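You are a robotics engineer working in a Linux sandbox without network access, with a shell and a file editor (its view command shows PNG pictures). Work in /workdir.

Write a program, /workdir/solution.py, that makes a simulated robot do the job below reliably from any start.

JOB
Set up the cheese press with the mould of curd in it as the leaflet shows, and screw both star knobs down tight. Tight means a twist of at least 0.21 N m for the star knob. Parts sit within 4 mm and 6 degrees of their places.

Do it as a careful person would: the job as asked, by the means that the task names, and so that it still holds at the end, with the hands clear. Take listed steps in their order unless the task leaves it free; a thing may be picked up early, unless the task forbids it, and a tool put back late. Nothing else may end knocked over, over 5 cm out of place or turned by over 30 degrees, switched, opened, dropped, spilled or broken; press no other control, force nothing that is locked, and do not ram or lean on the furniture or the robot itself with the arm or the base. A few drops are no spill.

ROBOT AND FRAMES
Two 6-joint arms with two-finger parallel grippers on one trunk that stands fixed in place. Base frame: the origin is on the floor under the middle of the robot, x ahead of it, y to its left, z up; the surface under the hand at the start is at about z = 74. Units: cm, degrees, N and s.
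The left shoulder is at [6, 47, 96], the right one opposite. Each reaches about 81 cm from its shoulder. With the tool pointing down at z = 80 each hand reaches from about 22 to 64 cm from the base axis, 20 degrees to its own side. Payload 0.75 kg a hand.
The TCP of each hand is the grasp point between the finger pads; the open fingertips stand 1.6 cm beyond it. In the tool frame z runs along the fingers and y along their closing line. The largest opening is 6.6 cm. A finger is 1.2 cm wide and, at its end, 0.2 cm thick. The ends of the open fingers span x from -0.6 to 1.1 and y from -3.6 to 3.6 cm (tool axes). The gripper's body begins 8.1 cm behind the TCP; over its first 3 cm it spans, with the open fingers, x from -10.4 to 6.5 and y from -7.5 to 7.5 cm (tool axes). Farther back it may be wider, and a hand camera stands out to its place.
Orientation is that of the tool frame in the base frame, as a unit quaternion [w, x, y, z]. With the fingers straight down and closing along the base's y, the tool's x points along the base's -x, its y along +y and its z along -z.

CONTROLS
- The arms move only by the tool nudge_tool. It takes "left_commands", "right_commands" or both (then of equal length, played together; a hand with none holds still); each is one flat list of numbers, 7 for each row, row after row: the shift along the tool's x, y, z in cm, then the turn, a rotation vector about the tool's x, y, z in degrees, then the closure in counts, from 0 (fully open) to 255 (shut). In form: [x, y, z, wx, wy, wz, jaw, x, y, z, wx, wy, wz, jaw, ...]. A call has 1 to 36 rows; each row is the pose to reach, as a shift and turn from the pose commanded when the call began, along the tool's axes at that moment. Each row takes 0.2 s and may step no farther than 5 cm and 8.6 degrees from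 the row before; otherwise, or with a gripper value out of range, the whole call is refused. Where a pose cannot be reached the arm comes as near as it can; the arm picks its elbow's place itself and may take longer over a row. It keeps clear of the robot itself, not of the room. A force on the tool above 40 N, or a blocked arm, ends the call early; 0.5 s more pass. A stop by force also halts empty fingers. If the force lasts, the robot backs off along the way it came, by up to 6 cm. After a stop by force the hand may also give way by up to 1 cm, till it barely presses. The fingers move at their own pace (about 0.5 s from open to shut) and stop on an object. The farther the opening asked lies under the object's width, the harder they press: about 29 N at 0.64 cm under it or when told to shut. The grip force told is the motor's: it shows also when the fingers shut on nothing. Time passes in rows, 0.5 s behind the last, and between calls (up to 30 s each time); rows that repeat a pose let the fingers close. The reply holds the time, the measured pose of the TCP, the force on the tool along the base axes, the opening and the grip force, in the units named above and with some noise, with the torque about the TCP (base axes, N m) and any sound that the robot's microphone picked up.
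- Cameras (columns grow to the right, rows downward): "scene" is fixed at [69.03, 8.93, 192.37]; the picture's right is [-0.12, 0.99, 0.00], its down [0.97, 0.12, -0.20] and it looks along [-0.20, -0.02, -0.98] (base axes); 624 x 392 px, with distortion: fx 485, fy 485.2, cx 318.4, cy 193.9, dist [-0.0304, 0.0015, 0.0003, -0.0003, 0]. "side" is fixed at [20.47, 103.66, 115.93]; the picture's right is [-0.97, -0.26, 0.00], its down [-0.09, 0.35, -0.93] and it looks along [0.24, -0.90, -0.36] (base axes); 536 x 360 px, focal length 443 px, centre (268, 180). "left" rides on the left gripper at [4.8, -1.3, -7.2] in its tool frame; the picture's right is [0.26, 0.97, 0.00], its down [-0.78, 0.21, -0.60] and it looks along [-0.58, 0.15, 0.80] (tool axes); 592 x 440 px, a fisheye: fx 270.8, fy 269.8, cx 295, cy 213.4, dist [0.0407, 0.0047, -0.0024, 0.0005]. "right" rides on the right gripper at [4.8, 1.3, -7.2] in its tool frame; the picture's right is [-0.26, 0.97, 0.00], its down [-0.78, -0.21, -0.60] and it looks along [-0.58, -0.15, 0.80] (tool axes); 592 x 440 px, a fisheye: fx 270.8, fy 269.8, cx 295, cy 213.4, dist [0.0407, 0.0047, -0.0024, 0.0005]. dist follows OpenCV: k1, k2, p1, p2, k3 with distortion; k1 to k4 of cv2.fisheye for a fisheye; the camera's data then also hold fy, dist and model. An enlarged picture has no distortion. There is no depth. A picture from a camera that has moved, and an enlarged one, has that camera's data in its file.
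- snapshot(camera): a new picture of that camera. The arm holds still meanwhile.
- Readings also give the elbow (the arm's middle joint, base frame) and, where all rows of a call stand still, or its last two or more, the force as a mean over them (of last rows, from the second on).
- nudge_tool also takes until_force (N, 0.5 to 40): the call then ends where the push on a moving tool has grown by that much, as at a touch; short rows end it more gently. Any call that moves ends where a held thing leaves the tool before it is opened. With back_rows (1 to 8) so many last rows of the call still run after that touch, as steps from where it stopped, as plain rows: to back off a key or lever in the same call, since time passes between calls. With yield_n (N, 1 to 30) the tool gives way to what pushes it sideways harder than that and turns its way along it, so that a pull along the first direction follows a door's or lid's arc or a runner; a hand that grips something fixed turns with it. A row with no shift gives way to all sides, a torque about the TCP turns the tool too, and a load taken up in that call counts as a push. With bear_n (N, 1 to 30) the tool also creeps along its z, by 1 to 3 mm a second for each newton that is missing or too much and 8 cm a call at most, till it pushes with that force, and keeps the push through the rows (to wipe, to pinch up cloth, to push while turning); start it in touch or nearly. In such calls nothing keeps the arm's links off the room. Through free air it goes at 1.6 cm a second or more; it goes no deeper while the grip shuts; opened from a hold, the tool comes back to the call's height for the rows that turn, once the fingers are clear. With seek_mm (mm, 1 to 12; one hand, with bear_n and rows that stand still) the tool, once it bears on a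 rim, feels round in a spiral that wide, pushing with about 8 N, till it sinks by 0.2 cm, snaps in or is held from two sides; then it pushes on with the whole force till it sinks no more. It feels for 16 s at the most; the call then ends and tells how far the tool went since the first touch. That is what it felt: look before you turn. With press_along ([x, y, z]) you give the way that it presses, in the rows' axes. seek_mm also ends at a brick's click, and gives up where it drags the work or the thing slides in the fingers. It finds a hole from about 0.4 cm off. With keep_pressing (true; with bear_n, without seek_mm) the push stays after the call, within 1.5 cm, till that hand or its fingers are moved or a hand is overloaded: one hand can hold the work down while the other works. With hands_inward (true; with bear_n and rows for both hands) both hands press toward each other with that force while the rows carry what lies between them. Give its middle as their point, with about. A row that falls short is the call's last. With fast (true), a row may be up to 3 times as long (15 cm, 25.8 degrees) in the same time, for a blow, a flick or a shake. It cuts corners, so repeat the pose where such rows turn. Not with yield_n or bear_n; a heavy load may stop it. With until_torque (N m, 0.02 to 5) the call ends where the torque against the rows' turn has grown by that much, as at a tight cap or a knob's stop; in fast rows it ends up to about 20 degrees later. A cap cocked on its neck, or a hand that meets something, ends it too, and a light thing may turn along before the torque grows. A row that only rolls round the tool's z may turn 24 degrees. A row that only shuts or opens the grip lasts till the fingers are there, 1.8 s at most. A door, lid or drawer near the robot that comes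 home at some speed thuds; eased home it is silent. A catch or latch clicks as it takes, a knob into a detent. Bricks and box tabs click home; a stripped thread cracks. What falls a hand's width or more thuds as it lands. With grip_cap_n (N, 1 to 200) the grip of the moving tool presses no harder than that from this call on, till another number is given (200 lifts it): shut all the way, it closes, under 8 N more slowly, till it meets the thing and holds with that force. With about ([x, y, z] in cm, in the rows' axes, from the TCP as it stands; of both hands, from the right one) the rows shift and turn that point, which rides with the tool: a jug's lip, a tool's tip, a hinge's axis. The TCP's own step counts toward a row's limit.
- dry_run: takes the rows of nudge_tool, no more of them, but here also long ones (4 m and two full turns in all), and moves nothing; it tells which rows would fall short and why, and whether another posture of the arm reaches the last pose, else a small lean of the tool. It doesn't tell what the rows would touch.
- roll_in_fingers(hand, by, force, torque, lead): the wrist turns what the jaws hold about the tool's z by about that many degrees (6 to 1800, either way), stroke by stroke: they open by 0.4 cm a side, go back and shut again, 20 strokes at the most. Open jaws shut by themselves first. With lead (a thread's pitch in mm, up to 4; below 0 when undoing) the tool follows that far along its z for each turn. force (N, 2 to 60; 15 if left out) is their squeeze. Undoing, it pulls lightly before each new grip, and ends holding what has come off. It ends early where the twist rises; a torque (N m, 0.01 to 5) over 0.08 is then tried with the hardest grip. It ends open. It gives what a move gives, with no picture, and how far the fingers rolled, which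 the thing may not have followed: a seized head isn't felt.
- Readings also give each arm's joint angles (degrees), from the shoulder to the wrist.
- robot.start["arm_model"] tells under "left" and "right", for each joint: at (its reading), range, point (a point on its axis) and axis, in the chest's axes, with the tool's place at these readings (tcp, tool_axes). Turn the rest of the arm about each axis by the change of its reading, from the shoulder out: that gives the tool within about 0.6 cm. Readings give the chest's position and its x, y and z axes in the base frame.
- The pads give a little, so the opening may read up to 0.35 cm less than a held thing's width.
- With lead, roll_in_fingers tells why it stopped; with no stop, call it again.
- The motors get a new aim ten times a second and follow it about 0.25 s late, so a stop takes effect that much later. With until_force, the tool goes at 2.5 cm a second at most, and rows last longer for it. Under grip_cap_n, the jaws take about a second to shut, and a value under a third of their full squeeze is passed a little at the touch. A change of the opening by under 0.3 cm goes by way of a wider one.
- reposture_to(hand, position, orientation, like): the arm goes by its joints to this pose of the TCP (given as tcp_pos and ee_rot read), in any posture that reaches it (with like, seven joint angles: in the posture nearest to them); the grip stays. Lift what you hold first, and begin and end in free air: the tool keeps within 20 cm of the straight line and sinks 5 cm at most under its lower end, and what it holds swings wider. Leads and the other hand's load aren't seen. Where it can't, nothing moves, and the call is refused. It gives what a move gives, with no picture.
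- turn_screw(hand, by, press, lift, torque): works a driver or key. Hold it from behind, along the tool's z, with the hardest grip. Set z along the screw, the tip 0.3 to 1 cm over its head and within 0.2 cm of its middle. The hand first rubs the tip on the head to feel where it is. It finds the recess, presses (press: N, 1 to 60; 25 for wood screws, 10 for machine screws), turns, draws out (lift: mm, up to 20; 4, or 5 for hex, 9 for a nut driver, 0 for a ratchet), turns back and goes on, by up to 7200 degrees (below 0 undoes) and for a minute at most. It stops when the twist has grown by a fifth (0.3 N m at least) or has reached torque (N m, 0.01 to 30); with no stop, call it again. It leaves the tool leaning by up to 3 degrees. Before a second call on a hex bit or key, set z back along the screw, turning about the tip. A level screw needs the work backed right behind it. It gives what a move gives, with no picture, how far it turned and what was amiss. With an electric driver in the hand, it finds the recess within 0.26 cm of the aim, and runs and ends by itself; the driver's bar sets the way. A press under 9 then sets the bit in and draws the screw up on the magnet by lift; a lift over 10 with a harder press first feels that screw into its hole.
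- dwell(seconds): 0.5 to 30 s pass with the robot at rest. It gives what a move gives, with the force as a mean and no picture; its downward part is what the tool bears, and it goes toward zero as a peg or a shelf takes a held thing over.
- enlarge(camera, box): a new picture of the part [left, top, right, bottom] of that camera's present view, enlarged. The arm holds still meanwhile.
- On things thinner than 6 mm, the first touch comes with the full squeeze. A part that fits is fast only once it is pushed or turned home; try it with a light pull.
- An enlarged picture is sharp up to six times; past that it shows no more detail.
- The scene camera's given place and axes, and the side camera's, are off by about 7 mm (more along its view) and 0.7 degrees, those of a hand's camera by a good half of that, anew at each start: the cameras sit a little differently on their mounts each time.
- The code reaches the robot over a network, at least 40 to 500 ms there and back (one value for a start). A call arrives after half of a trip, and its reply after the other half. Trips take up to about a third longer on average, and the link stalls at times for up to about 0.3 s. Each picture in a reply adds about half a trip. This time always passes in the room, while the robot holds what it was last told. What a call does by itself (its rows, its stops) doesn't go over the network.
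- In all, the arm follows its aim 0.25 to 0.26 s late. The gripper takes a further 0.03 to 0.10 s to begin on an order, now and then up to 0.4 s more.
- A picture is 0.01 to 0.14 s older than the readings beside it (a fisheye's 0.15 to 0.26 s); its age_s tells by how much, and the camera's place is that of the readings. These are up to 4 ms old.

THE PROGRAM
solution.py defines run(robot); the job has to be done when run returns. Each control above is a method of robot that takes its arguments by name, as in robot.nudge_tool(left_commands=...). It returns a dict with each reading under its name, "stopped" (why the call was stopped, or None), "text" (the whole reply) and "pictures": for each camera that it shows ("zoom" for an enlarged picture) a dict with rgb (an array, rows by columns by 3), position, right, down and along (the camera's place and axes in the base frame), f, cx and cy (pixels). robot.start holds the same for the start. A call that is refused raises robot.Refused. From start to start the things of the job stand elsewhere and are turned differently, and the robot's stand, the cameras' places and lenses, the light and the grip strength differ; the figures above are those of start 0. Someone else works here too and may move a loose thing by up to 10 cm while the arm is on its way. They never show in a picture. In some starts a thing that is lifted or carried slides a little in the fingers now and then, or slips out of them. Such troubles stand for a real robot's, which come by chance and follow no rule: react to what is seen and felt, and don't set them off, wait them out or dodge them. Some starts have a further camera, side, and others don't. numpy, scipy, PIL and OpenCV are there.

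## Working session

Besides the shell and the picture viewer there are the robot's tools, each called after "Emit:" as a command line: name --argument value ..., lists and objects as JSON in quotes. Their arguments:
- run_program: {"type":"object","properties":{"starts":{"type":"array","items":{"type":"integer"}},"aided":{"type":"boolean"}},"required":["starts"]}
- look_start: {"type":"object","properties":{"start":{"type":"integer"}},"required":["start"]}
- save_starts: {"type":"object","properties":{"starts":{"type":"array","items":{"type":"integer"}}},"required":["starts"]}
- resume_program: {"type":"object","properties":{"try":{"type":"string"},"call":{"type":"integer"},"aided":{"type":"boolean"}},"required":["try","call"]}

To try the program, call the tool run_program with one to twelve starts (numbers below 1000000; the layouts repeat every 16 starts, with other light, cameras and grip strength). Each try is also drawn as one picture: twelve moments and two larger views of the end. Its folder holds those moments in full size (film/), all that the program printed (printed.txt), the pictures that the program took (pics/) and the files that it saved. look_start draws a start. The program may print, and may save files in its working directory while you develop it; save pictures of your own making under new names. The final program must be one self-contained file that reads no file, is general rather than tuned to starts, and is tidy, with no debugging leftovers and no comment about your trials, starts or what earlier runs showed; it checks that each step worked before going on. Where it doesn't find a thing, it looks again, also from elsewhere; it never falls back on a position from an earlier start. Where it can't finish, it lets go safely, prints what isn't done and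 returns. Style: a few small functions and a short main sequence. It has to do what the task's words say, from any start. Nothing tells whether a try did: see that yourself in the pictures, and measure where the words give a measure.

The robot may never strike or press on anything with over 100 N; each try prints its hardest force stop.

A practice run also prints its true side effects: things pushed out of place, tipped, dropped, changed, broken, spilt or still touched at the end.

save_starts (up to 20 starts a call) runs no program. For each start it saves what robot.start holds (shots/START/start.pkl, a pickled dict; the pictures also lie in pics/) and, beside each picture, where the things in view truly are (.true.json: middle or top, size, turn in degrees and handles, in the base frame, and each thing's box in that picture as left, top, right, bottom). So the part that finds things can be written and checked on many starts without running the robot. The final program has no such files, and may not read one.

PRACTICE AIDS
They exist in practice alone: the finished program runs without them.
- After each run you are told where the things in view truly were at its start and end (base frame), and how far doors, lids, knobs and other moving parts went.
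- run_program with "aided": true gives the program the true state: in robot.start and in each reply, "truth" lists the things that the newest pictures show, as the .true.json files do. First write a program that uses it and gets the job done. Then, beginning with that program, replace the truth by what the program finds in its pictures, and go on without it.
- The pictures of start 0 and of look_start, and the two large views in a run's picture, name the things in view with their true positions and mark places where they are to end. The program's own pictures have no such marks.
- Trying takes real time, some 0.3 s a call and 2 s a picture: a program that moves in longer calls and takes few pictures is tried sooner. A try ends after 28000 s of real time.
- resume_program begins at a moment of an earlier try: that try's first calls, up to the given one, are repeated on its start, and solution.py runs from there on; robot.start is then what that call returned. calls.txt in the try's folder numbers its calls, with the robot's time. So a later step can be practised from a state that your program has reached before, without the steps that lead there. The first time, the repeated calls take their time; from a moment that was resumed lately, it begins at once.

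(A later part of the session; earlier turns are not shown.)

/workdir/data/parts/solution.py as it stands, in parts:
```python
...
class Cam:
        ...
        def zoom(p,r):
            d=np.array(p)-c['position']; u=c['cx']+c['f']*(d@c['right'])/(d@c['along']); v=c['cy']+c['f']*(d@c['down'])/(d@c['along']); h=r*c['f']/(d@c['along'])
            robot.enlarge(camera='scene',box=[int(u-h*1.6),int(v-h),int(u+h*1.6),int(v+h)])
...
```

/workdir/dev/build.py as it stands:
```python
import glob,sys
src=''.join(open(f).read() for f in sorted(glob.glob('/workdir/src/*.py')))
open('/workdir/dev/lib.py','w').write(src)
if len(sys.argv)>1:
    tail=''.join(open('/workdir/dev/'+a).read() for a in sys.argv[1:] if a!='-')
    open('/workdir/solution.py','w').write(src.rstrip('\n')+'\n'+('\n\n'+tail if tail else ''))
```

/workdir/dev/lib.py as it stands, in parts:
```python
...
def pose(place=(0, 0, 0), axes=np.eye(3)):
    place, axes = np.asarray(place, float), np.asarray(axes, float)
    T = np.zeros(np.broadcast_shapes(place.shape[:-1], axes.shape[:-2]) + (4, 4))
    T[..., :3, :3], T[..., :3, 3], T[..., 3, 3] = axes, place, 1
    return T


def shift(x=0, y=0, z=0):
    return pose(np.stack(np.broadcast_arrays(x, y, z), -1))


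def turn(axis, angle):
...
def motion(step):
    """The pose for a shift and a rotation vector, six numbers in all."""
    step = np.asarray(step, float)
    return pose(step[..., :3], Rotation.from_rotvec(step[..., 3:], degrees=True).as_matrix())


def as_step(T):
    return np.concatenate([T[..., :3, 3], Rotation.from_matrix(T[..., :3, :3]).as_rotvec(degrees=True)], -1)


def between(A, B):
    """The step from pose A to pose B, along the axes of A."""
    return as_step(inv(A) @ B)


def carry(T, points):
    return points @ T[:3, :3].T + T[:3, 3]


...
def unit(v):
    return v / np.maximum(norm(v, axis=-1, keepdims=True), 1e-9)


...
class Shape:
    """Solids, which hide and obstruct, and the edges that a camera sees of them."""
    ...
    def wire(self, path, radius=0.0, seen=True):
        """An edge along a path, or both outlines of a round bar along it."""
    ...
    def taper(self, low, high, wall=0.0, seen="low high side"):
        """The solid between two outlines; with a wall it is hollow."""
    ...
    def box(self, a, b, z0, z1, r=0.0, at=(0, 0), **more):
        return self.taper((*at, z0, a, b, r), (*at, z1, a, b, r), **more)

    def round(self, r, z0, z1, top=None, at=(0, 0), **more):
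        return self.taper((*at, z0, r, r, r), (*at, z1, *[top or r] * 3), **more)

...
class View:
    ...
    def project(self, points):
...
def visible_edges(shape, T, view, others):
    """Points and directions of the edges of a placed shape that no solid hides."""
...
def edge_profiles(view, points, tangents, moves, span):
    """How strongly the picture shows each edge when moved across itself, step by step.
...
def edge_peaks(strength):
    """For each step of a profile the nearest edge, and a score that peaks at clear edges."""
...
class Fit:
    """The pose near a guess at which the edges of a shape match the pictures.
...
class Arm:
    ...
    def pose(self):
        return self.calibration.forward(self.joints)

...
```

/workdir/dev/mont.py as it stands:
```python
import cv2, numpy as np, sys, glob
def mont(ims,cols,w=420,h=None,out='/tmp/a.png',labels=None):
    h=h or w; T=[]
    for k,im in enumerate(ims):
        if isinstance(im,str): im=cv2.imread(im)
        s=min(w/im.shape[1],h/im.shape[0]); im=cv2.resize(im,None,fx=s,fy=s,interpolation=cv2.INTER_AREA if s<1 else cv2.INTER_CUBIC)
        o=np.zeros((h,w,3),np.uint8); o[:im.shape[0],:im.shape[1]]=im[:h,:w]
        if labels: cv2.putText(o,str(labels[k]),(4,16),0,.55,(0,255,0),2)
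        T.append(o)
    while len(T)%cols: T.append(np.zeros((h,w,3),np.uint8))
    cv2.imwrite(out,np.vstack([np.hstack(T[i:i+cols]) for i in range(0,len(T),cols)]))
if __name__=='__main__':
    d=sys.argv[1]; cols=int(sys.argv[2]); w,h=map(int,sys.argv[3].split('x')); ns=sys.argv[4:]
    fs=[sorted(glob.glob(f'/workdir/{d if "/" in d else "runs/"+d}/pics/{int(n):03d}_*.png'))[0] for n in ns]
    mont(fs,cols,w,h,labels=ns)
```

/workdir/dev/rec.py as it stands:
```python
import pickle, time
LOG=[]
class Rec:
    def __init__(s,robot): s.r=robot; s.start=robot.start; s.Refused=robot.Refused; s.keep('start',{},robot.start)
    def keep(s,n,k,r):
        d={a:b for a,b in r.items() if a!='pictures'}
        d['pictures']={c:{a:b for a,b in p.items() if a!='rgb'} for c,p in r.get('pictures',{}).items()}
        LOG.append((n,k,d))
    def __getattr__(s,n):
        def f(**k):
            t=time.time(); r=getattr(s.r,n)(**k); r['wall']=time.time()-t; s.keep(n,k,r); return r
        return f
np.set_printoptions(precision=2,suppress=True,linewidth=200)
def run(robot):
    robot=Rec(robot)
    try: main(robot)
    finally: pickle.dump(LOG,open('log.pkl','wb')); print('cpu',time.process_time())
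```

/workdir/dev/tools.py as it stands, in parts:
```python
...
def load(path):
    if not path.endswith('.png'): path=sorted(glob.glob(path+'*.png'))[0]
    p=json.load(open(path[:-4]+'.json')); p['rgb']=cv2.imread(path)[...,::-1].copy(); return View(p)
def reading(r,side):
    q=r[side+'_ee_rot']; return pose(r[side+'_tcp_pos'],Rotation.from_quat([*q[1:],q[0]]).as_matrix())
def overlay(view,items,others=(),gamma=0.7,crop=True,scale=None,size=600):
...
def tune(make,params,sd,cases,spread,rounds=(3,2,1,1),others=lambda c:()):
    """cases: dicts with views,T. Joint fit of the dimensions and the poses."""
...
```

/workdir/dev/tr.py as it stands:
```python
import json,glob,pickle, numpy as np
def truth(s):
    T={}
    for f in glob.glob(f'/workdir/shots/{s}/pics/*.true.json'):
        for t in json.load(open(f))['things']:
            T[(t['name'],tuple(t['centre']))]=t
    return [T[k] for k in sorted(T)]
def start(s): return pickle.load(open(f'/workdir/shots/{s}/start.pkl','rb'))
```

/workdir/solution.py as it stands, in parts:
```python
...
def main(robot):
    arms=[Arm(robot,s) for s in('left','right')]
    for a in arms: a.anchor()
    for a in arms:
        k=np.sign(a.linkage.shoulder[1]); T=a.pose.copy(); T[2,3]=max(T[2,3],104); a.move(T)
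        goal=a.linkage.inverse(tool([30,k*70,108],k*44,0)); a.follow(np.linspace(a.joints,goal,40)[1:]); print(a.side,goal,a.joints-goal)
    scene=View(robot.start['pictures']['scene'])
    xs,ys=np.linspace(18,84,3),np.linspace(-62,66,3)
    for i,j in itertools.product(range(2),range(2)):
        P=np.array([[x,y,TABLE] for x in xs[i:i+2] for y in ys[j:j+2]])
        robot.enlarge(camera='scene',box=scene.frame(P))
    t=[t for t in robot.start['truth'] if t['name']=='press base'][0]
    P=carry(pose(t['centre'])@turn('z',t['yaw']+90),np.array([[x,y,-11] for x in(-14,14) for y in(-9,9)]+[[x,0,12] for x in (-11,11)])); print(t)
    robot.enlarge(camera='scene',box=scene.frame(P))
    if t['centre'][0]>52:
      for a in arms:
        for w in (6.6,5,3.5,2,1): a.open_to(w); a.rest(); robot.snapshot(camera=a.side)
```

Emit:
run_program --starts '[0,1,2,3,4,5,6,7,8,9,10,11]' --aided true

```text
start 0: the program ran to its end; ended at 12 s after 11 calls; force stops 0; side effects: none; picture: runs/010_start0/film.png
truly, at the start (base frame, cm): press base middle [51.7, 9.1, 85.2], turned -95.0 degrees; whey pan middle [39.0, 34.9, 75.2], turned 7.0 degrees; draining grid middle [59.7, 36.3, 76.1], turned -81.0 degrees; cheese mould middle [73.1, -33.5, 77.6], turned -21.0 degrees; follower middle [37.7, -28.2, 76.0], turned -100.0 degrees; pressing block middle [29.5, -9.1, 76.8], turned -40.0 degrees; cross bar middle [42.2, 50.5, 75.0], turned -16.0 degrees; spring middle [39.3, -4.4, 75.6], turned -119.0 degrees; brass washer middle [58.1, -16.8, 76.0], turned -97.0 degrees; spring middle [66.0, 11.5, 75.6], turned -151.0 degrees; brass washer middle [53.1, -16.2, 76.0], turned -97.0 degrees; star knob middle [67.9, -21.1, 75.1], turned 33.0 degrees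; star knob middle [37.5, -14.4, 75.1], turned 32.0 degrees; peg board middle [55.6, -17.0, 75.2], turned 173.0 degrees
truly, at the end (base frame, cm): press base middle [51.7, 9.1, 85.2], turned -95.0 degrees; whey pan middle [39.0, 34.9, 75.2], turned 7.0 degrees; draining grid middle [59.7, 36.3, 76.1], turned -81.0 degrees; cheese mould middle [73.1, -33.5, 77.6], turned -21.0 degrees; follower middle [37.7, -28.2, 76.0], turned -100.0 degrees; pressing block middle [29.5, -9.1, 76.8], turned -40.0 degrees; cross bar middle [42.2, 50.5, 75.0], turned -16.0 degrees; spring middle [39.3, -4.4, 75.6], turned -119.0 degrees; brass washer middle [58.1, -16.8, 76.0], turned -97.0 degrees; spring middle [66.0, 11.5, 75.6], turned -151.0 degrees; brass washer middle [53.1, -16.2, 76.0], turned -97.0 degrees; star knob middle [67.9, -21.1, 75.1], turned 33.0 degrees; star knob middle [37.5, -14.4, 75.1], turned 32.0 degrees; gingerbread roof middle [37.2, -80.0, 75.4], turned -90.0 degrees; gingerbread ridge middle [46.7, -80.0, 77.1], turned -90.0 degrees; gingerbread wall middle [51.1, -80.0, 78.3], turned -90.0 degrees
left [-43.76  -5.18  92.22  -0.    92.96   0.24] [-0.04  0.38  0.28 -0.2  -0.06 -0.24]
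right [-43.81  -5.13  92.16  -0.    92.97   0.19] [ 0.01  0.33  0.24 -0.1  -0.17 -0.19]
{'name': 'press base', 'centre': [51.7, 9.1, 85.2], 'size': [26.0, 16.0, 22.5], 'yaw': -95.0, 'tilt': 0, 'foot_top_z': [74.0, 96.5]}
cpu 0.413896824

start 1: the program ran to its end; ended at 13 s after 11 calls; force stops 0; side effects: none; picture: runs/010_start1/film.png
truly, at the start (base frame, cm): press base middle [43.9, -6.5, 85.2], turned 5.0 degrees; whey pan middle [42.1, 17.7, 75.2], turned -119.0 degrees; draining grid middle [64.2, 22.2, 76.1], turned -108.0 degrees; cheese mould middle [31.7, -25.2, 77.6], turned 98.0 degrees; follower middle [20.7, -32.2, 76.0], turned -22.0 degrees; pressing block middle [67.0, -40.4, 76.8], turned -114.0 degrees; cross bar middle [46.2, 39.2, 75.0], turned -17.0 degrees; spring middle [56.2, -49.5, 75.6], turned -106.0 degrees; brass washer middle [58.5, -35.4, 76.0], turned -90.0 degrees; spring middle [34.2, -33.9, 75.6], turned -118.0 degrees; brass washer middle [53.5, -35.4, 76.0], turned -90.0 degrees; star knob middle [44.9, -42.4, 75.1], turned 121.0 degrees; star knob middle [59.1, -39.9, 75.9], turned 89.0 degrees; peg board middle [56.0, -35.9, 75.2], turned 180.0 degrees
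truly, at the end (base frame, cm): press base middle [43.9, -6.5, 85.2], turned 5.0 degrees; whey pan middle [42.1, 17.7, 75.2], turned -119.0 degrees; draining grid middle [64.2, 22.2, 76.1], turned -108.0 degrees; cheese mould middle [31.7, -25.2, 77.6], turned 98.0 degrees; follower middle [20.7, -32.2, 76.0], turned -22.0 degrees; pressing block middle [67.0, -40.4, 76.8], turned -114.0 degrees; cross bar middle [46.2, 39.2, 75.0], turned -17.0 degrees; spring middle [56.2, -49.5, 75.6], turned -106.0 degrees; brass washer middle [58.5, -35.4, 76.0], turned -90.0 degrees; spring middle [34.2, -33.9, 75.6], turned -118.0 degrees; brass washer middle [53.5, -35.4, 76.0], turned -90.0 degrees; star knob middle [44.9, -42.4, 75.1], turned 121.0 degrees; star knob middle [59.1, -39.9, 75.9], turned 89.0 degrees; folded green t-shirt middle [41.2, 80.5, 77.1], turned -89.0 degrees; folded green t-shirt middle [41.5, 81.0, 75.0], turned -91.0 degrees; gingerbread ridge middle [41.7, -95.0, 77.1], turned -90.0 degrees
left [-43.77  -5.14  92.19  -0.    92.95   0.23] [ 0.17  0.44 -0.09  0.    0.35  0.17]
right [-43.77  -5.14  92.19  -0.    92.95   0.23] [-0.03  0.34  0.31  0.    0.05 -0.23]
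{'name': 'press base', 'centre': [43.9, -6.5, 85.2], 'size': [26.0, 16.0, 22.5], 'yaw': 5.0, 'tilt': 0, 'foot_top_z': [74.0, 96.5]}
cpu 0.498424946

start 2: the program ran to its end; ended at 42 s after 41 calls; force stops 0; side effects: none; picture: runs/010_start2/film.png
truly, at the start (base frame, cm): press base middle [53.3, -9.3, 85.2], turned -88.0 degrees; whey pan middle [33.1, 15.2, 75.2], turned -100.0 degrees; draining grid middle [56.8, 20.6, 76.1], turned -81.0 degrees; cheese mould middle [35.0, -26.4, 77.6], turned 94.0 degrees; follower middle [42.4, -51.9, 76.0], turned -106.0 degrees; pressing block middle [33.2, -12.7, 76.8], turned -58.0 degrees; cross bar middle [60.7, 35.8, 75.0], turned 166.0 degrees; spring middle [72.5, -40.7, 75.6], turned 22.0 degrees; brass washer middle [64.9, -43.7, 76.0], turned -90.0 degrees; spring middle [24.6, -34.1, 75.6], turned -12.0 degrees; brass washer middle [59.9, -43.7, 76.0], turned -90.0 degrees; star knob middle [46.2, -26.8, 75.1], turned -151.0 degrees; star knob middle [60.7, -32.1, 75.1], turned -152.0 degrees; peg board middle [62.4, -44.2, 75.2], turned 180.0 degrees; leaflet middle [82.4, -14.5, 87.3], turned -91.0 degrees
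truly, at the end (base frame, cm): press base middle [53.3, -9.3, 85.2], turned -88.0 degrees; whey pan middle [33.1, 15.2, 75.2], turned -100.0 degrees; draining grid middle [56.8, 20.6, 76.1], turned -81.0 degrees; cheese mould middle [35.0, -26.4, 77.6], turned 94.0 degrees; follower middle [42.4, -51.9, 76.0], turned -106.0 degrees; pressing block middle [33.2, -12.7, 76.8], turned -58.0 degrees; cross bar middle [60.7, 35.8, 75.0], turned 166.0 degrees; spring middle [72.5, -40.7, 75.6], turned 22.0 degrees; brass washer middle [64.9, -43.7, 76.0], turned -90.0 degrees; spring middle [24.6, -34.1, 75.6], turned -12.0 degrees; brass washer middle [59.9, -43.7, 76.0], turned -90.0 degrees; star knob middle [46.2, -26.8, 75.1], turned -151.0 degrees; star knob middle [60.7, -32.1, 75.1], turned -152.0 degrees; folded green t-shirt middle [46.2, 75.5, 77.1], turned -89.0 degrees; folded green t-shirt middle [46.5, 75.9, 75.0], turned -91.0 degrees
left [-43.77  -5.17  92.22  -0.    92.95   0.23] [ 0.07  0.47  0.38 -0.2  -0.25  0.17]
right [-43.79  -5.14  92.19  -0.    92.95   0.21] [ 0.19  0.24  0.11 -0.2   0.15 -0.01]
{'name': 'press base', 'centre': [53.3, -9.3, 85.2], 'size': [26.0, 16.0, 22.5], 'yaw': -88.0, 'tilt': 0, 'foot_top_z': [74.0, 96.5]}
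cpu 0.768498592

start 3: the program ran to its end; ended at 18 s after 11 calls; force stops 0; side effects: none; picture: runs/010_start3/film.png
truly, at the start (base frame, cm): press base middle [41.0, -11.6, 85.2], turned -168.0 degrees; whey pan middle [38.4, 17.1, 75.2], turned 75.0 degrees; draining grid middle [69.1, 17.0, 76.1], turned -68.0 degrees; cheese mould middle [42.7, -28.7, 77.6], turned -177.0 degrees; follower middle [31.3, -31.2, 76.0], turned 88.0 degrees; pressing block middle [62.4, -56.8, 76.8], turned 2.0 degrees; cross bar middle [51.9, 31.0, 75.0], turned -3.0 degrees; spring middle [60.8, -4.6, 75.6], turned -53.0 degrees; brass washer middle [62.0, -42.0, 76.0], turned -90.0 degrees; spring middle [47.1, -51.4, 75.6], turned 90.0 degrees; brass washer middle [57.0, -42.0, 76.0], turned -90.0 degrees; star knob middle [65.6, -20.5, 75.1], turned -115.0 degrees; star knob middle [58.3, -29.5, 75.1], turned -176.0 degrees; peg board middle [59.5, -42.5, 75.2], turned 180.0 degrees; leaflet middle [82.6, -19.6, 87.3], turned -94.0 degrees
truly, at the end (base frame, cm): press base middle [41.0, -11.6, 85.2], turned -168.0 degrees; whey pan middle [38.4, 17.1, 75.2], turned 75.0 degrees; draining grid middle [69.1, 17.0, 76.1], turned -68.0 degrees; cheese mould middle [42.7, -28.7, 77.6], turned -177.0 degrees; follower middle [31.3, -31.2, 76.0], turned 88.0 degrees; pressing block middle [62.4, -56.8, 76.8], turned 2.0 degrees; cross bar middle [51.9, 31.0, 75.0], turned -3.0 degrees; spring middle [60.8, -4.6, 75.6], turned -53.0 degrees; brass washer middle [62.0, -42.0, 76.0], turned -90.0 degrees; spring middle [47.1, -51.4, 75.6], turned 90.0 degrees; brass washer middle [57.0, -42.0, 76.0], turned -90.0 degrees; star knob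 middle [65.6, -20.5, 75.1], turned -115.0 degrees; star knob middle [58.3, -29.5, 75.1], turned -176.0 degrees; folded green t-shirt middle [46.2, 75.5, 77.1], turned -89.0 degrees; folded green t-shirt middle [46.5, 75.9, 75.0], turned -91.0 degrees
left [-43.82  -5.17  92.22  -0.    92.95   0.18] [ 0.12  0.47  0.38 -0.1  -0.05  0.02]
right [-43.79  -5.19  92.25  -0.    92.94   0.21] [-0.01  0.29 -0.45 -0.2   0.46 -0.01]
{'name': 'press base', 'centre': [41.0, -11.6, 85.2], 'size': [26.0, 16.0, 22.5], 'yaw': -168.0, 'tilt': 0, 'foot_top_z': [74.0, 96.5]}
cpu 0.520356492

start 4: the program ran to its end; ended at 12 s after 11 calls; force stops 0; side effects: none; picture: runs/010_start4/film.png
truly, at the start (base frame, cm): press base middle [40.9, -9.9, 85.2], turned 179.0 degrees; whey pan middle [46.1, 17.3, 75.2], turned 32.0 degrees; draining grid middle [62.4, 12.1, 76.1], turned -93.0 degrees; cheese mould middle [47.8, -25.7, 77.6], turned -9.0 degrees; follower middle [60.4, -58.3, 76.0], turned -31.0 degrees; pressing block middle [62.5, -1.9, 76.8], turned -76.0 degrees; cross bar middle [46.9, 35.5, 75.0], turned 29.0 degrees; spring middle [50.4, -44.4, 75.6], turned 32.0 degrees; brass washer middle [65.6, -34.4, 76.0], turned -91.0 degrees; spring middle [55.6, -24.2, 75.6], turned 51.0 degrees; brass washer middle [60.6, -34.4, 76.0], turned -91.0 degrees; star knob middle [38.5, -33.4, 75.1], turned -118.0 degrees; star knob middle [73.0, -49.3, 75.1], turned 42.0 degrees
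truly, at the end (base frame, cm): press base middle [40.9, -9.9, 85.2], turned 179.0 degrees; whey pan middle [46.1, 17.3, 75.2], turned 32.0 degrees; draining grid middle [62.4, 12.1, 76.1], turned -93.0 degrees; cheese mould middle [47.8, -25.7, 77.6], turned -9.0 degrees; follower middle [60.4, -58.3, 76.0], turned -31.0 degrees; pressing block middle [62.5, -1.9, 76.8], turned -76.0 degrees; cross bar middle [46.9, 35.5, 75.0], turned 29.0 degrees; spring middle [50.4, -44.4, 75.6], turned 32.0 degrees; brass washer middle [65.6, -34.4, 76.0], turned -91.0 degrees; spring middle [55.6, -24.2, 75.6], turned 51.0 degrees; brass washer middle [60.6, -34.4, 76.0], turned -91.0 degrees; star knob middle [38.5, -33.4, 75.1], turned -118.0 degrees; star knob middle [73.0, -49.3, 75.1], turned 42.0 degrees; folded green t-shirt middle [46.2, 75.5, 77.1], turned -89.0 degrees; folded green t-shirt middle [46.5, 76.0, 75.0], turned -91.0 degrees
left [-43.79  -5.17  92.22  -0.    92.95   0.21] [-0.01  0.77 -0.22  0.    0.25 -0.31]
right [-43.79  -5.17  92.22  -0.    92.95   0.21] [-0.11  0.17  0.48  0.2  -0.05 -0.31]
{'name': 'press base', 'centre': [40.9, -9.9, 85.2], 'size': [26.0, 16.0, 22.5], 'yaw': 179.0, 'tilt': 0, 'foot_top_z': [74.0, 96.5]}
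cpu 0.501736247

start 5: the program ran to its end; ended at 12 s after 11 calls; force stops 0; side effects: none; picture: runs/010_start5/film.png
truly, at the start (base frame, cm): press base middle [44.1, -12.1, 85.2], turned 11.0 degrees; whey pan middle [44.2, 9.1, 75.2], turned 40.0 degrees; draining grid middle [61.5, 20.2, 76.1], turned -106.0 degrees; cheese mould middle [47.6, -28.5, 77.6], turned -90.0 degrees; follower middle [40.2, -39.4, 76.0], turned -27.0 degrees; pressing block middle [35.1, -28.6, 76.8], turned -28.0 degrees; cross bar middle [39.7, 30.3, 75.0], turned 137.0 degrees; spring middle [67.1, -24.6, 75.6], turned -26.0 degrees; brass washer middle [57.4, -42.0, 76.0], turned -80.0 degrees; spring middle [70.0, -43.4, 75.6], turned -3.0 degrees; brass washer middle [52.5, -42.9, 76.0], turned -80.0 degrees; star knob middle [30.6, -45.5, 75.1], turned 139.0 degrees; star knob middle [70.0, -49.2, 75.1], turned -158.0 degrees; peg board middle [55.0, -42.9, 75.2], turned -170.0 degrees
truly, at the end (base frame, cm): press base middle [44.1, -12.1, 85.2], turned 11.0 degrees; whey pan middle [44.2, 9.1, 75.2], turned 40.0 degrees; draining grid middle [61.5, 20.2, 76.1], turned -106.0 degrees; cheese mould middle [47.6, -28.5, 77.6], turned -90.0 degrees; follower middle [40.2, -39.4, 76.0], turned -27.0 degrees; pressing block middle [35.1, -28.6, 76.8], turned -28.0 degrees; cross bar middle [39.7, 30.3, 75.0], turned 137.0 degrees; spring middle [67.1, -24.6, 75.6], turned -26.0 degrees; brass washer middle [57.4, -42.0, 76.0], turned -80.0 degrees; spring middle [70.0, -43.4, 75.6], turned -3.0 degrees; brass washer middle [52.5, -42.9, 76.0], turned -80.0 degrees; star knob middle [30.6, -45.5, 75.1], turned 139.0 degrees; star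 knob middle [70.0, -49.2, 75.1], turned -158.0 degrees; folded green t-shirt middle [46.2, 75.5, 77.1], turned -89.0 degrees; folded green t-shirt middle [46.5, 75.9, 75.0], turned -91.0 degrees
left [-43.78  -5.18  92.2   -0.    92.98   0.22] [-0.22  0.68 -0.3   0.    0.32 -0.12]
right [-43.81  -5.15  92.17  -0.    92.99   0.19] [ 0.11  0.15  0.33  0.   -0.09 -0.09]
{'name': 'press base', 'centre': [44.1, -12.1, 85.2], 'size': [26.0, 16.0, 22.5], 'yaw': 11.0, 'tilt': 0, 'foot_top_z': [74.0, 96.5]}
cpu 0.518944849

start 6: the program ran to its end; ended at 13 s after 11 calls; force stops 0; side effects: none; picture: runs/010_start6/film.png
truly, at the start (base frame, cm): press base middle [41.7, -7.6, 85.2], turned -18.0 degrees; whey pan middle [39.1, 13.5, 75.2], turned -100.0 degrees; draining grid middle [55.7, 14.0, 76.1], turned -108.0 degrees; cheese mould middle [37.8, -28.7, 77.6], turned -53.0 degrees; follower middle [30.9, -40.6, 76.0], turned -80.0 degrees; pressing block middle [50.1, -24.7, 76.8], turned -124.0 degrees; cross bar middle [47.1, 31.9, 75.0], turned 171.0 degrees; spring middle [41.9, -41.4, 75.6], turned 126.0 degrees; brass washer middle [56.7, -44.8, 76.0], turned -90.0 degrees; spring middle [59.2, -25.8, 75.6], turned 39.0 degrees; brass washer middle [51.7, -44.8, 76.0], turned -90.0 degrees; star knob middle [77.3, -47.1, 75.1], turned -141.0 degrees; star knob middle [68.4, -28.0, 75.1], turned 41.0 degrees; peg board middle [54.2, -45.3, 75.2], turned -180.0 degrees
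truly, at the end (base frame, cm): press base middle [41.7, -7.6, 85.2], turned -18.0 degrees; whey pan middle [39.1, 13.5, 75.2], turned -100.0 degrees; draining grid middle [55.7, 14.0, 76.1], turned -108.0 degrees; cheese mould middle [37.8, -28.7, 77.6], turned -53.0 degrees; follower middle [30.9, -40.6, 76.0], turned -80.0 degrees; pressing block middle [50.1, -24.7, 76.8], turned -124.0 degrees; cross bar middle [47.1, 31.9, 75.0], turned 171.0 degrees; spring middle [41.9, -41.4, 75.6], turned 126.0 degrees; brass washer middle [56.7, -44.8, 76.0], turned -90.0 degrees; spring middle [59.2, -25.8, 75.6], turned 39.0 degrees; brass washer middle [51.7, -44.8, 76.0], turned -90.0 degrees; star knob middle [77.3, -47.1, 75.1], turned -141.0 degrees; star knob middle [68.4, -28.0, 75.1], turned 41.0 degrees; folded green t-shirt middle [41.2, 75.5, 77.1], turned -89.0 degrees; folded green t-shirt middle [41.5, 75.9, 75.0], turned -91.0 degrees; gingerbread ridge middle [41.7, -100.0, 77.1], turned -90.0 degrees
left [-43.77  -5.14  92.13  -0.    93.01   0.23] [-0.13  0.44  0.27  0.   -0.21 -0.23]
right [-43.77  -5.14  92.13  -0.    93.01   0.23] [-0.03  0.34  0.37  0.   -0.11 -0.33]
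{'name': 'press base', 'centre': [41.7, -7.6, 85.2], 'size': [26.0, 16.0, 22.5], 'yaw': -18.0, 'tilt': 0, 'foot_top_z': [74.0, 96.5]}
cpu 0.51513687

start 7: the program ran to its end; ended at 18 s after 11 calls; force stops 0; side effects: none; picture: runs/010_start7/film.png
truly, at the start (base frame, cm): press base middle [44.3, -4.8, 85.2], turned -145.0 degrees; whey pan middle [54.2, 21.2, 75.2], turned -94.0 degrees; draining grid middle [67.0, 21.4, 76.1], turned -88.0 degrees; cheese mould middle [66.6, -13.9, 77.6], turned 113.0 degrees; follower middle [50.7, -44.0, 76.0], turned 95.0 degrees; pressing block middle [66.1, -2.3, 76.8], turned -5.0 degrees; cross bar middle [49.5, 36.0, 75.0], turned -169.0 degrees; spring middle [46.4, -36.6, 75.6], turned 79.0 degrees; brass washer middle [69.8, -40.3, 76.0], turned -78.0 degrees; spring middle [55.0, -30.2, 75.6], turned -176.0 degrees; brass washer middle [64.9, -41.4, 76.0], turned -78.0 degrees; star knob middle [55.3, -24.6, 75.1], turned -155.0 degrees; star knob middle [64.6, -28.2, 75.1], turned 77.0 degrees; peg board middle [67.4, -41.4, 75.2], turned -168.0 degrees
truly, at the end (base frame, cm): press base middle [44.3, -4.8, 85.2], turned -145.0 degrees; whey pan middle [54.2, 21.2, 75.2], turned -94.0 degrees; draining grid middle [67.0, 21.4, 76.1], turned -88.0 degrees; cheese mould middle [66.6, -13.9, 77.6], turned 113.0 degrees; follower middle [50.7, -44.0, 76.0], turned 95.0 degrees; pressing block middle [66.1, -2.3, 76.8], turned -5.0 degrees; cross bar middle [49.5, 36.0, 75.0], turned -169.0 degrees; spring middle [46.4, -36.6, 75.6], turned 79.0 degrees; brass washer middle [69.8, -40.3, 76.0], turned -78.0 degrees; spring middle [55.0, -30.2, 75.6], turned -176.0 degrees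; brass washer middle [64.9, -41.4, 76.0], turned -78.0 degrees; star knob middle [55.3, -24.6, 75.1], turned -155.0 degrees; star knob middle [64.6, -28.2, 75.1], turned 77.0 degrees; folded green t-shirt middle [51.2, 80.5, 77.1], turned -89.0 degrees; folded green t-shirt middle [51.5, 80.9, 75.0], turned -91.0 degrees; gingerbread roof middle [42.2, -95.0, 75.4], turned -90.0 degrees
left [-43.78  -5.15  92.17  -0.    92.99   0.22] [ 0.28  0.65  0.03  0.   -0.19  0.08]
right [-43.78  -5.15  92.17  -0.    92.99   0.22] [-0.02  0.15  0.53 -0.1  -0.19 -0.12]
{'name': 'press base', 'centre': [44.3, -4.8, 85.2], 'size': [26.0, 16.0, 22.5], 'yaw': -145.0, 'tilt': 0, 'foot_top_z': [74.0, 96.5]}
cpu 0.50281242

start 8: the program ran to its end; ended at 13 s after 11 calls; force stops 0; side effects: none; picture: runs/010_start8/film.png
truly, at the start (base frame, cm): press base middle [44.8, -3.4, 85.2], turned 89.0 degrees; whey pan middle [49.8, 20.5, 75.2], turned -113.0 degrees; draining grid middle [66.3, 15.1, 76.1], turned -99.0 degrees; cheese mould middle [51.6, -27.6, 77.6], turned -53.0 degrees; follower middle [41.7, -50.9, 76.0], turned 147.0 degrees; pressing block middle [67.9, -21.7, 76.8], turned 96.0 degrees; cross bar middle [63.6, 42.6, 75.0], turned 44.0 degrees; spring middle [60.7, -17.4, 75.6], turned 150.0 degrees; brass washer middle [67.3, -40.3, 76.0], turned -90.0 degrees; spring middle [60.4, -53.3, 75.6], turned -151.0 degrees; brass washer middle [62.3, -40.3, 76.0], turned -90.0 degrees; star knob middle [61.4, -22.9, 75.1], turned 179.0 degrees; star knob middle [41.9, -27.0, 75.1], turned 35.0 degrees; peg board middle [64.8, -40.8, 75.2], turned -180.0 degrees
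truly, at the end (base frame, cm): press base middle [44.8, -3.4, 85.2], turned 89.0 degrees; whey pan middle [49.8, 20.5, 75.2], turned -113.0 degrees; draining grid middle [66.3, 15.1, 76.1], turned -99.0 degrees; cheese mould middle [51.6, -27.6, 77.6], turned -53.0 degrees; follower middle [41.7, -50.9, 76.0], turned 147.0 degrees; pressing block middle [67.9, -21.7, 76.8], turned 96.0 degrees; cross bar middle [63.6, 42.6, 75.0], turned 44.0 degrees; spring middle [60.7, -17.4, 75.6], turned 150.0 degrees; brass washer middle [67.3, -40.3, 76.0], turned -90.0 degrees; spring middle [60.4, -53.3, 75.6], turned -151.0 degrees; brass washer middle [62.3, -40.3, 76.0], turned -90.0 degrees; star knob middle [61.4, -22.9, 75.1], turned 179.0 degrees; star knob middle [41.9, -27.0, 75.1], turned 35.0 degrees; folded green t-shirt middle [51.2, 80.5, 77.1], turned -89.0 degrees; folded green t-shirt middle [51.5, 80.9, 75.0], turned -91.0 degrees; gingerbread roof middle [42.2, -95.0, 75.4], turned -90.0 degrees
left [-43.79  -5.14  92.19  -0.    92.95   0.21] [-0.11  0.54 -0.19 -0.1   0.15 -0.31]
right [-43.77  -5.17  92.22  -0.    92.95   0.23] [ 0.17  0.67 -0.22 -0.2   0.35 -0.13]
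{'name': 'press base', 'centre': [44.8, -3.4, 85.2], 'size': [26.0, 16.0, 22.5], 'yaw': 89.0, 'tilt': 0, 'foot_top_z': [74.0, 96.5]}
cpu 0.583013495

start 9: the program ran to its end; ended at 11 s after 11 calls; force stops 0; side effects: none; picture: runs/010_start9/film.png
truly, at the start (base frame, cm): press base middle [40.7, 2.4, 85.2], turned 81.0 degrees; whey pan middle [61.3, 24.1, 75.2], turned -91.0 degrees; draining grid middle [63.4, -1.1, 76.1], turned -124.0 degrees; cheese mould middle [45.1, -19.1, 77.6], turned 26.0 degrees; follower middle [48.8, -32.1, 76.0], turned -125.0 degrees; pressing block middle [66.8, -15.8, 76.8], turned 172.0 degrees; cross bar middle [54.7, 48.2, 75.0], turned 166.0 degrees; spring middle [39.1, -28.8, 75.6], turned -167.0 degrees; brass washer middle [67.0, -32.0, 76.0], turned -90.0 degrees; spring middle [65.8, -45.1, 75.6], turned 77.0 degrees; brass washer middle [62.0, -32.0, 76.0], turned -90.0 degrees; star knob middle [73.8, -24.3, 75.1], turned -166.0 degrees; star knob middle [66.8, -23.6, 75.1], turned 67.0 degrees; gingerbread roof middle [42.2, -90.0, 75.4], turned -90.0 degrees; gingerbread ridge middle [51.7, -90.0, 77.1], turned -90.0 degrees; gingerbread wall middle [56.1, -90.0, 78.3], turned -90.0 degrees
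truly, at the end (base frame, cm): press base middle [40.7, 2.4, 85.2], turned 81.0 degrees; whey pan middle [61.3, 24.1, 75.2], turned -91.0 degrees; draining grid middle [63.4, -1.1, 76.1], turned -124.0 degrees; cheese mould middle [45.1, -19.1, 77.6], turned 26.0 degrees; follower middle [48.8, -32.1, 76.0], turned -125.0 degrees; pressing block middle [66.8, -15.8, 76.8], turned 172.0 degrees; cross bar middle [54.7, 48.2, 75.0], turned 166.0 degrees; spring middle [39.1, -28.8, 75.6], turned -167.0 degrees; brass washer middle [67.0, -32.0, 76.0], turned -90.0 degrees; spring middle [65.8, -45.1, 75.6], turned 77.0 degrees; brass washer middle [62.0, -32.0, 76.0], turned -90.0 degrees; star knob middle [73.8, -24.3, 75.1], turned -166.0 degrees; star knob middle [66.8, -23.6, 75.1], turned 67.0 degrees; folded green t-shirt middle [51.2, 85.5, 77.1], turned -89.0 degrees; gingerbread roof middle [42.2, -90.0, 75.4], turned -90.0 degrees; folded green t-shirt middle [51.5, 86.0, 75.0], turned -91.0 degrees
left [-43.78  -5.18  92.22  -0.    92.96   0.22] [-0.12 -0.12  0.58 -0.2  -0.36 -0.22]
right [-43.81  -5.15  92.19  -0.    92.97   0.19] [ 0.11  0.55  0.11 -0.3   0.13  0.01]
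{'name': 'press base', 'centre': [40.7, 2.4, 85.2], 'size': [26.0, 16.0, 22.5], 'yaw': 81.0, 'tilt': 0, 'foot_top_z': [74.0, 96.5]}
cpu 0.471623885

start 10: the program ran to its end; ended at 12 s after 11 calls; force stops 0; side effects: none; picture: runs/010_start10/film.png
truly, at the start (base frame, cm): press base middle [48.0, -2.9, 85.2], turned -96.0 degrees; whey pan middle [47.3, 22.2, 75.2], turned -80.0 degrees; draining grid middle [63.5, 24.4, 76.1], turned -69.0 degrees; cheese mould middle [45.2, -24.5, 77.6], turned 91.0 degrees; follower middle [67.7, -52.5, 76.0], turned 70.0 degrees; pressing block middle [48.7, -38.3, 76.8], turned 67.0 degrees; cross bar middle [57.2, 38.9, 75.0], turned 168.0 degrees; spring middle [41.1, -35.0, 75.6], turned 39.0 degrees; brass washer middle [67.0, -37.0, 76.0], turned -90.0 degrees; spring middle [56.1, -25.2, 75.6], turned 165.0 degrees; brass washer middle [62.0, -37.0, 76.0], turned -90.0 degrees; star knob middle [74.9, -29.6, 75.1], turned 77.0 degrees; star knob middle [55.6, -42.0, 75.1], turned -79.0 degrees; peg board middle [64.5, -37.5, 75.2], turned 180.0 degrees
truly, at the end (base frame, cm): press base middle [48.0, -2.9, 85.2], turned -96.0 degrees; whey pan middle [47.3, 22.2, 75.2], turned -80.0 degrees; draining grid middle [63.5, 24.4, 76.1], turned -69.0 degrees; cheese mould middle [45.2, -24.5, 77.6], turned 91.0 degrees; follower middle [67.7, -52.5, 76.0], turned 70.0 degrees; pressing block middle [48.7, -38.3, 76.8], turned 67.0 degrees; cross bar middle [57.2, 38.9, 75.0], turned 168.0 degrees; spring middle [41.1, -35.0, 75.6], turned 39.0 degrees; brass washer middle [67.0, -37.0, 76.0], turned -90.0 degrees; spring middle [56.1, -25.2, 75.6], turned 165.0 degrees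; brass washer middle [62.0, -37.0, 76.0], turned -90.0 degrees; star knob middle [74.9, -29.6, 75.1], turned 77.0 degrees; star knob middle [55.6, -42.0, 75.1], turned -79.0 degrees; folded green t-shirt middle [51.2, 80.5, 77.1], turned -89.0 degrees; folded green t-shirt middle [51.5, 80.9, 75.0], turned -91.0 degrees; gingerbread roof middle [42.2, -95.0, 75.4], turned -90.0 degrees
left [-43.77  -5.14  92.19  -0.    92.95   0.23] [ 0.07  0.14  0.71  0.   -0.05 -0.33]
right [-43.77  -5.14  92.19  -0.    92.95   0.23] [-0.23  0.24  0.81  0.   -0.45 -0.43]
{'name': 'press base', 'centre': [48.0, -2.9, 85.2], 'size': [26.0, 16.0, 22.5], 'yaw': -96.0, 'tilt': 0, 'foot_top_z': [74.0, 96.5]}
cpu 0.471473845

start 11: the program ran to its end; ended at 12 s after 11 calls; force stops 0; side effects: none; picture: runs/010_start11/film.png
truly, at the start (base frame, cm): press base middle [42.1, 7.7, 85.2], turned -21.0 degrees; whey pan middle [36.9, 35.6, 75.2], turned 29.0 degrees; draining grid middle [59.2, 34.9, 76.1], turned -82.0 degrees; cheese mould middle [29.6, -12.5, 77.6], turned 73.0 degrees; follower middle [28.3, -27.5, 76.0], turned -144.0 degrees; pressing block middle [66.7, -14.3, 76.8], turned -64.0 degrees; cross bar middle [48.0, 56.5, 75.0], turned -7.0 degrees; spring middle [70.1, -24.0, 75.6], turned -45.0 degrees; brass washer middle [56.5, -21.2, 76.0], turned -78.0 degrees; spring middle [40.5, -15.6, 75.6], turned 29.0 degrees; brass washer middle [51.6, -22.2, 76.0], turned -78.0 degrees; star knob middle [45.6, -8.5, 75.1], turned 107.0 degrees; star knob middle [44.8, -38.2, 75.1], turned 137.0 degrees; peg board middle [54.1, -22.2, 75.2], turned -168.0 degrees
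truly, at the end (base frame, cm): press base middle [42.1, 7.7, 85.2], turned -21.0 degrees; whey pan middle [36.9, 35.6, 75.2], turned 29.0 degrees; draining grid middle [59.2, 34.9, 76.1], turned -82.0 degrees; cheese mould middle [29.6, -12.5, 77.6], turned 73.0 degrees; follower middle [28.3, -27.5, 76.0], turned -144.0 degrees; pressing block middle [66.7, -14.3, 76.8], turned -64.0 degrees; cross bar middle [48.0, 56.5, 75.0], turned -7.0 degrees; spring middle [70.1, -24.0, 75.6], turned -45.0 degrees; brass washer middle [56.5, -21.2, 76.0], turned -78.0 degrees; spring middle [40.5, -15.6, 75.6], turned 29.0 degrees; brass washer middle [51.6, -22.2, 76.0], turned -78.0 degrees; star knob middle [45.6, -8.5, 75.1], turned 107.0 degrees; star knob middle [44.8, -38.2, 75.1], turned 137.0 degrees; gingerbread ridge middle [41.7, -80.0, 77.1], turned -90.0 degrees; gingerbread wall middle [46.1, -80.0, 78.3], turned -90.0 degrees; gingerbread roof middle [32.2, -80.0, 75.4], turned -90.0 degrees
left [-43.77  -5.17  92.24  -0.    92.93   0.23] [ 0.17  0.27 -0.04 -0.1   0.17 -0.23]
right [-43.79  -5.14  92.21  -0.    92.93   0.21] [ 0.09  0.34  0.09  0.    0.07 -0.21]
{'name': 'press base', 'centre': [42.1, 7.7, 85.2], 'size': [26.0, 16.0, 22.5], 'yaw': -21.0, 'tilt': 0, 'foot_top_z': [74.0, 96.5]}
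cpu 0.582293458
```

```bash
cd /workdir && for s in 0 1 2 3 4 5 6 7 8 9 10 11; do mkdir -p data/sv$s; cp -r runs/010_start$s/pics runs/010_start$s/log.pkl data/sv$s/; done; ls data/sv2/pics | grep png | tr '\n' ' '
cd dev && cat > t_finger.py <<'EOF'
from tools import *
def make(a0,a1,b0,b1,t0,t1,ya,yb,y0,c1,w=6.6):
    s=Shape(0.2)
    for k in (-1,1):
        Y=lambda y:k*(w/2+y)
        s.taper(((a1+b1)/2,Y((t1+ya)/2),-3.5,(a1-b1)/2-.1,(t1-ya)/2-.1,0),((a0+b0)/2,Y(y0+.05),1.6,(a0-b0)/2-.1,.01,0),seen='')
        s.taper((0.6,Y(1.5),-8.1,2.8,1.3,0),(0.5,Y(1.3),-3.7,2.4,1.1,0),seen='')
        for path in ([(a1,Y(ya),-3.5),(a0,Y(y0),1.6),(b0,Y(y0),1.6),(b1,Y(yb),-3.5)],[(c1,Y(t1),-3.5),(a0,Y(t0),1.6)]): s.wire(path)
    return s
P=dict(a0=.9,a1=1.8,b0=-.1,b1=-1.85,t0=-.05,t1=2.2,ya=0.45,yb=0.35,y0=-.12,c1=1.85)
log=pickle.load(open('/workdir/data/sv2/log.pkl','rb')); fs=sorted(glob.glob('/workdir/data/sv2/pics/*t.png'))[2:]; V={'left':[],'right':[]}
for k,(n,kw,r) in enumerate(log):
    if n=='snapshot':
        side=kw['camera']; v=load(fs.pop(0)); r0=log[k-1][2]; v.pose=inv(reading(r0,side))@v.pose; v.w=r0[side+'_width']; V[side].append(v)
for side in V:
    m=motion(np.mean([as_step(v.pose) for v in V[side]],0)); print([v.w for v in V[side]],as_step(m))
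    for v in V[side]: v.pose=m
def resid(x,M):
    out=[]
    for v,si,px,ac,wt,p0 in M:
        sh=make(*x[:10],w=v.w); T=shift(*x[10+3*si:13+3*si]); i=cKDTree(sh.edges[:,:6]).query(p0)[1]; q=sh.edges[i,:3]; t=sh.edges[i,3:6]; q=q+t*((p0[:,:3]-q)*t).sum(1,keepdims=True)
        out.append(((v.project(carry(T,q))-px)*ac).sum(1)*wt)
    return np.r_[np.concatenate(out),(x-x0)/np.r_[[.3]*10,[.15]*6]]
x0=np.r_[list(P.values()),np.zeros(6)]; x=x0.copy()
for it in range(4):
    M=[]
    for si,side in enumerate(V):
        for v in V[side]:
            sh=make(*x[:10],w=v.w); f=Fit(sh,shift(*x[10+3*si:13+3*si]),np.array([.3,.3,.3,.3,.3,.3])/(1+it),[v]); p,t=visible_edges(sh,f.pose,v,()); v.T=f.pose
            px=v.project(p); ac=unit(v.project(p+.01*t)-px)[:,::-1]*[1,-1]; st,_,_=edge_profiles(v,p,t,[np.eye(4)],1); sc,ne=edge_peaks(st); j=sc[:,18:23].argmax(1)+18; r=np.arange(len(p))
            M.append((v,si,px+ac*.8*ne[r,j][:,None],ac,sc[r,j],np.c_[carry(inv(f.pose),p),t]))
    s=least_squares(resid,x,args=(M,),loss='soft_l1',f_scale=.5,max_nfev=8,diff_step=None); x=s.x; print(dict(zip(P,x.round(3).tolist())),x[10:],np.median(abs(s.fun)))
for si,side in enumerate(V):
    for v in V[side]: f=Fit(make(*x[:10],w=v.w),np.eye(4),[.3,.3,.3,0,0,0],[v]); print(side,v.w,f.pose[:3,3],round(f.match,2))
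mont([overlay(v,[(make(*x[:10],w=v.w),shift(*x[10:13]))],gamma=.5,size=500) for v in V['left'][::2]],3,500,330)
EOF
time python3 t_finger.py
```

```text
000_left.png 000_right.png 000_scene.png 000_side.png 008_zoom.png 009_zoom.png 011_zoom.png 012_zoom.png 013_zoom.png 016_left.png 020_left.png 023_left.png 027_left.png 030_left.png 034_right.png 037_right.png 041_right.png 044_right.png 048_right.png [6.61, 5.0, 3.51, 2.0, 1.01] [  4.868  -1.243  -7.109 -31.23  -24.064  72.42 ]
[6.64, 4.97, 3.48, 2.0, 1.01] [  4.881   1.236  -7.234 -25.709 -33.282 100.847]
{'a0': 0.986, 'a1': 1.92, 'b0': -0.037, 'b1': -1.846, 't0': 0.054, 't1': 2.337, 'ya': 0.539, 'yb': 0.487, 'y0': -0.029, 'c1': 2.006} [-0.028 -0.095  0.258  0.442 -0.406 -0.002] 0.4590612395292433
{'a0': 1.027, 'a1': 1.921, 'b0': 0.025, 'b1': -1.912, 't0': 0.114, 't1': 2.635, 'ya': 0.592, 'yb': 0.532, 'y0': -0.013, 'c1': 1.934} [-0.11  -0.068  0.33   0.466 -0.421 -0.17 ] 0.2655991104642202
{'a0': 1.003, 'a1': 1.898, 'b0': 0.002, 'b1': -1.939, 't0': 0.121, 't1': 2.623, 'ya': 0.591, 'yb': 0.534, 'y0': -0.013, 'c1': 1.91} [-0.086 -0.068  0.329  0.49  -0.421 -0.171] 0.24700515169239917
{'a0': 0.995, 'a1': 1.891, 'b0': -0.005, 'b1': -1.946, 't0': 0.121, 't1': 2.62, 'ya': 0.591, 'yb': 0.534, 'y0': -0.013, 'c1': 1.904} [-0.079 -0.068  0.329  0.497 -0.422 -0.171] 0.2474629301536661
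left 6.61 [-0.081 -0.071  0.355] 0.83
left 5.0 [-0.074 -0.072  0.329] 0.83
left 3.51 [-0.088 -0.067  0.346] 0.8
left 2.0 [-0.072 -0.067  0.302] 0.79
left 1.01 [-0.073 -0.071  0.29 ] 0.85
right 6.64 [ 0.474 -0.433 -0.088] 0.95
right 4.97 [ 0.518 -0.412 -0.217] 0.94
right 3.48 [ 0.52  -0.413 -0.232] 0.91
right 2.0 [ 0.485 -0.431 -0.149] 0.88
right 1.01 [ 0.453 -0.439 -0.072] 0.92
real	0m12.135s
user	0m16.120s
sys	0m0.524s
```

View /tmp/a.png

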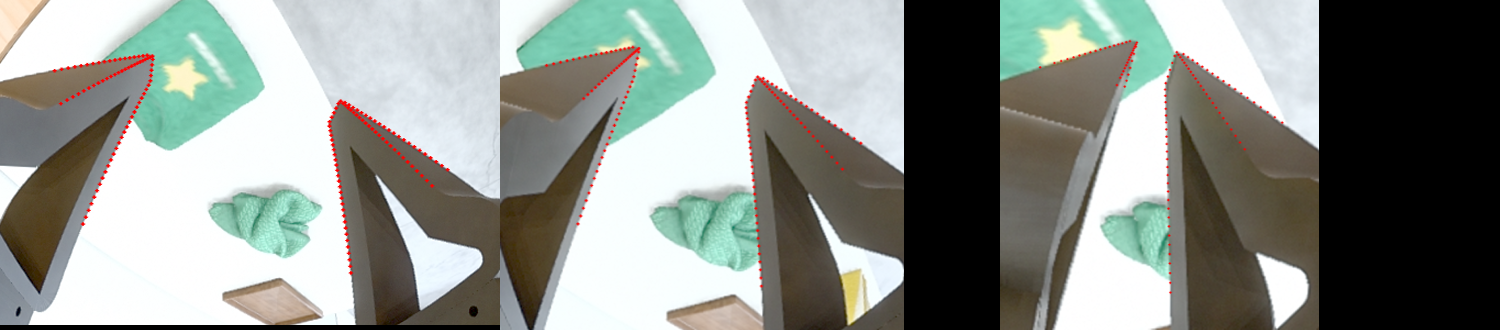

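```bash
cd /workdir/dev && cat > t_base.py <<'EOF'
from tools import *
def make(a,b,z0,z1,r,cr,cz,px,py,pu,pr,pz,rr,top):
    s=Shape(0.4).box(a,b,z0,z1,r)
    for k in(-1,1):
        s.round(cr,z1,z1+cz,at=(10*k,0),seen='high side').round(rr,z1+cz,22.4,at=(10*k,0),seen='side').round(rr,22.4,22.5,top,at=(10*k,0),seen='high')
        for at in((k*px,py),(k*px,-py),(k*pu,0)): s.round(pr,z1,z1+pz,at=at,seen='side')
    return s
P=dict(a=13,b=8,z0=.4,z1=2.5,r=.2,cr=.9,cz=.4,px=4,py=5.9,pu=7.4,pr=.35,pz=.7,rr=.4,top=.3)
cases=[]
for s in range(12):
    v=load(sorted(glob.glob(f'/workdir/data/sv{s}/pics/*zoom.png'))[4]); t=[t for t in truth(s) if t['name']=='press base'][0]
    T=shift(*t['centre'][:2],74)@turn('z',t['yaw']); t0=time.time()
    f=Fit(make(**P),T,[1,1,1,.5,.5,1],[v],frame=T); print(s,between(T,f.pose),round(f.match,2),f.count,f.doubt,round(time.time()-t0,2)); cases.append(dict(views=[v],T=f.pose))
P=tune(make,P,{'*':.3,'a':.05,'b':.05},cases,[1,1,1,1,1,1])
mont([overlay(c['views'][0],[(make(**P),c['T'])],size=780) for c in cases[1:5]],2,780,600)
EOF
time python3 t_base.py
```

```text
0 [-1.236  0.322  0.48   0.182  0.478  0.048] 0.89 522 [0.012 0.015 0.087 0.086 0.067 0.064] 0.18
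1 [-1.236 -0.306  0.34   0.067 -0.171 -0.856] 0.87 183 [0.025 0.006 0.059 0.143 0.168 0.038] 0.07
2 [ 0.282 -0.53   0.398 -0.819 -0.159  0.021] 0.75 580 [0.029 0.049 0.122 0.218 0.129 0.078] 0.16
3 [ 0.756  1.534 -0.843 -0.169 -0.224  0.711] 0.82 281 [0.018 0.009 0.091 0.126 0.166 0.046] 0.09
4 [-0.442  0.597 -0.066  0.222  0.084  0.158] 0.81 362 [0.02  0.008 0.106 0.067 0.114 0.04 ] 0.1
5 [ 0.262 -0.437 -0.143 -0.448 -0.391  0.066] 0.78 578 [0.022 0.023 0.115 0.114 0.1   0.058] 0.17
6 [ 0.011  0.392 -0.492  0.05   0.407  0.616] 0.81 207 [0.029 0.007 0.07  0.045 0.093 0.041] 0.08
7 [ 0.928  0.441 -0.263  0.338 -0.346  0.265] 0.78 541 [0.015 0.028 0.09  0.132 0.073 0.076] 0.16
8 [-1.808  0.824  0.473 -0.     0.555 -0.614] 0.75 583 [0.021 0.035 0.124 0.145 0.104 0.072] 0.17
9 [ 0.479  1.554 -0.794 -0.088  0.114  0.874] 0.83 579 [0.034 0.033 0.136 0.12  0.122 0.061] 0.16
10 [ 0.595 -1.37   0.316 -0.245 -0.24  -0.364] 0.79 542 [0.016 0.025 0.094 0.127 0.078 0.071] 0.17
11 [ 0.652 -0.401 -0.055 -0.508 -0.671 -0.219] 0.85 335 [0.015 0.009 0.074 0.086 0.129 0.045] 0.12
match 0.81 a=12.963(0.005) b=7.960(0.003) z0=0.529(0.078) z1=2.946(0.070) r=0.228(0.022) cr=0.881(0.004) cz=0.461(0.030) px=3.946(0.010) py=5.890(0.008) pu=7.344(0.015) pr=0.416(0.005) pz=0.700(0.300) rr=0.368(0.002) top=0.313(0.007)
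real	0m4.294s
user	0m5.855s
sys	0m0.359s
```

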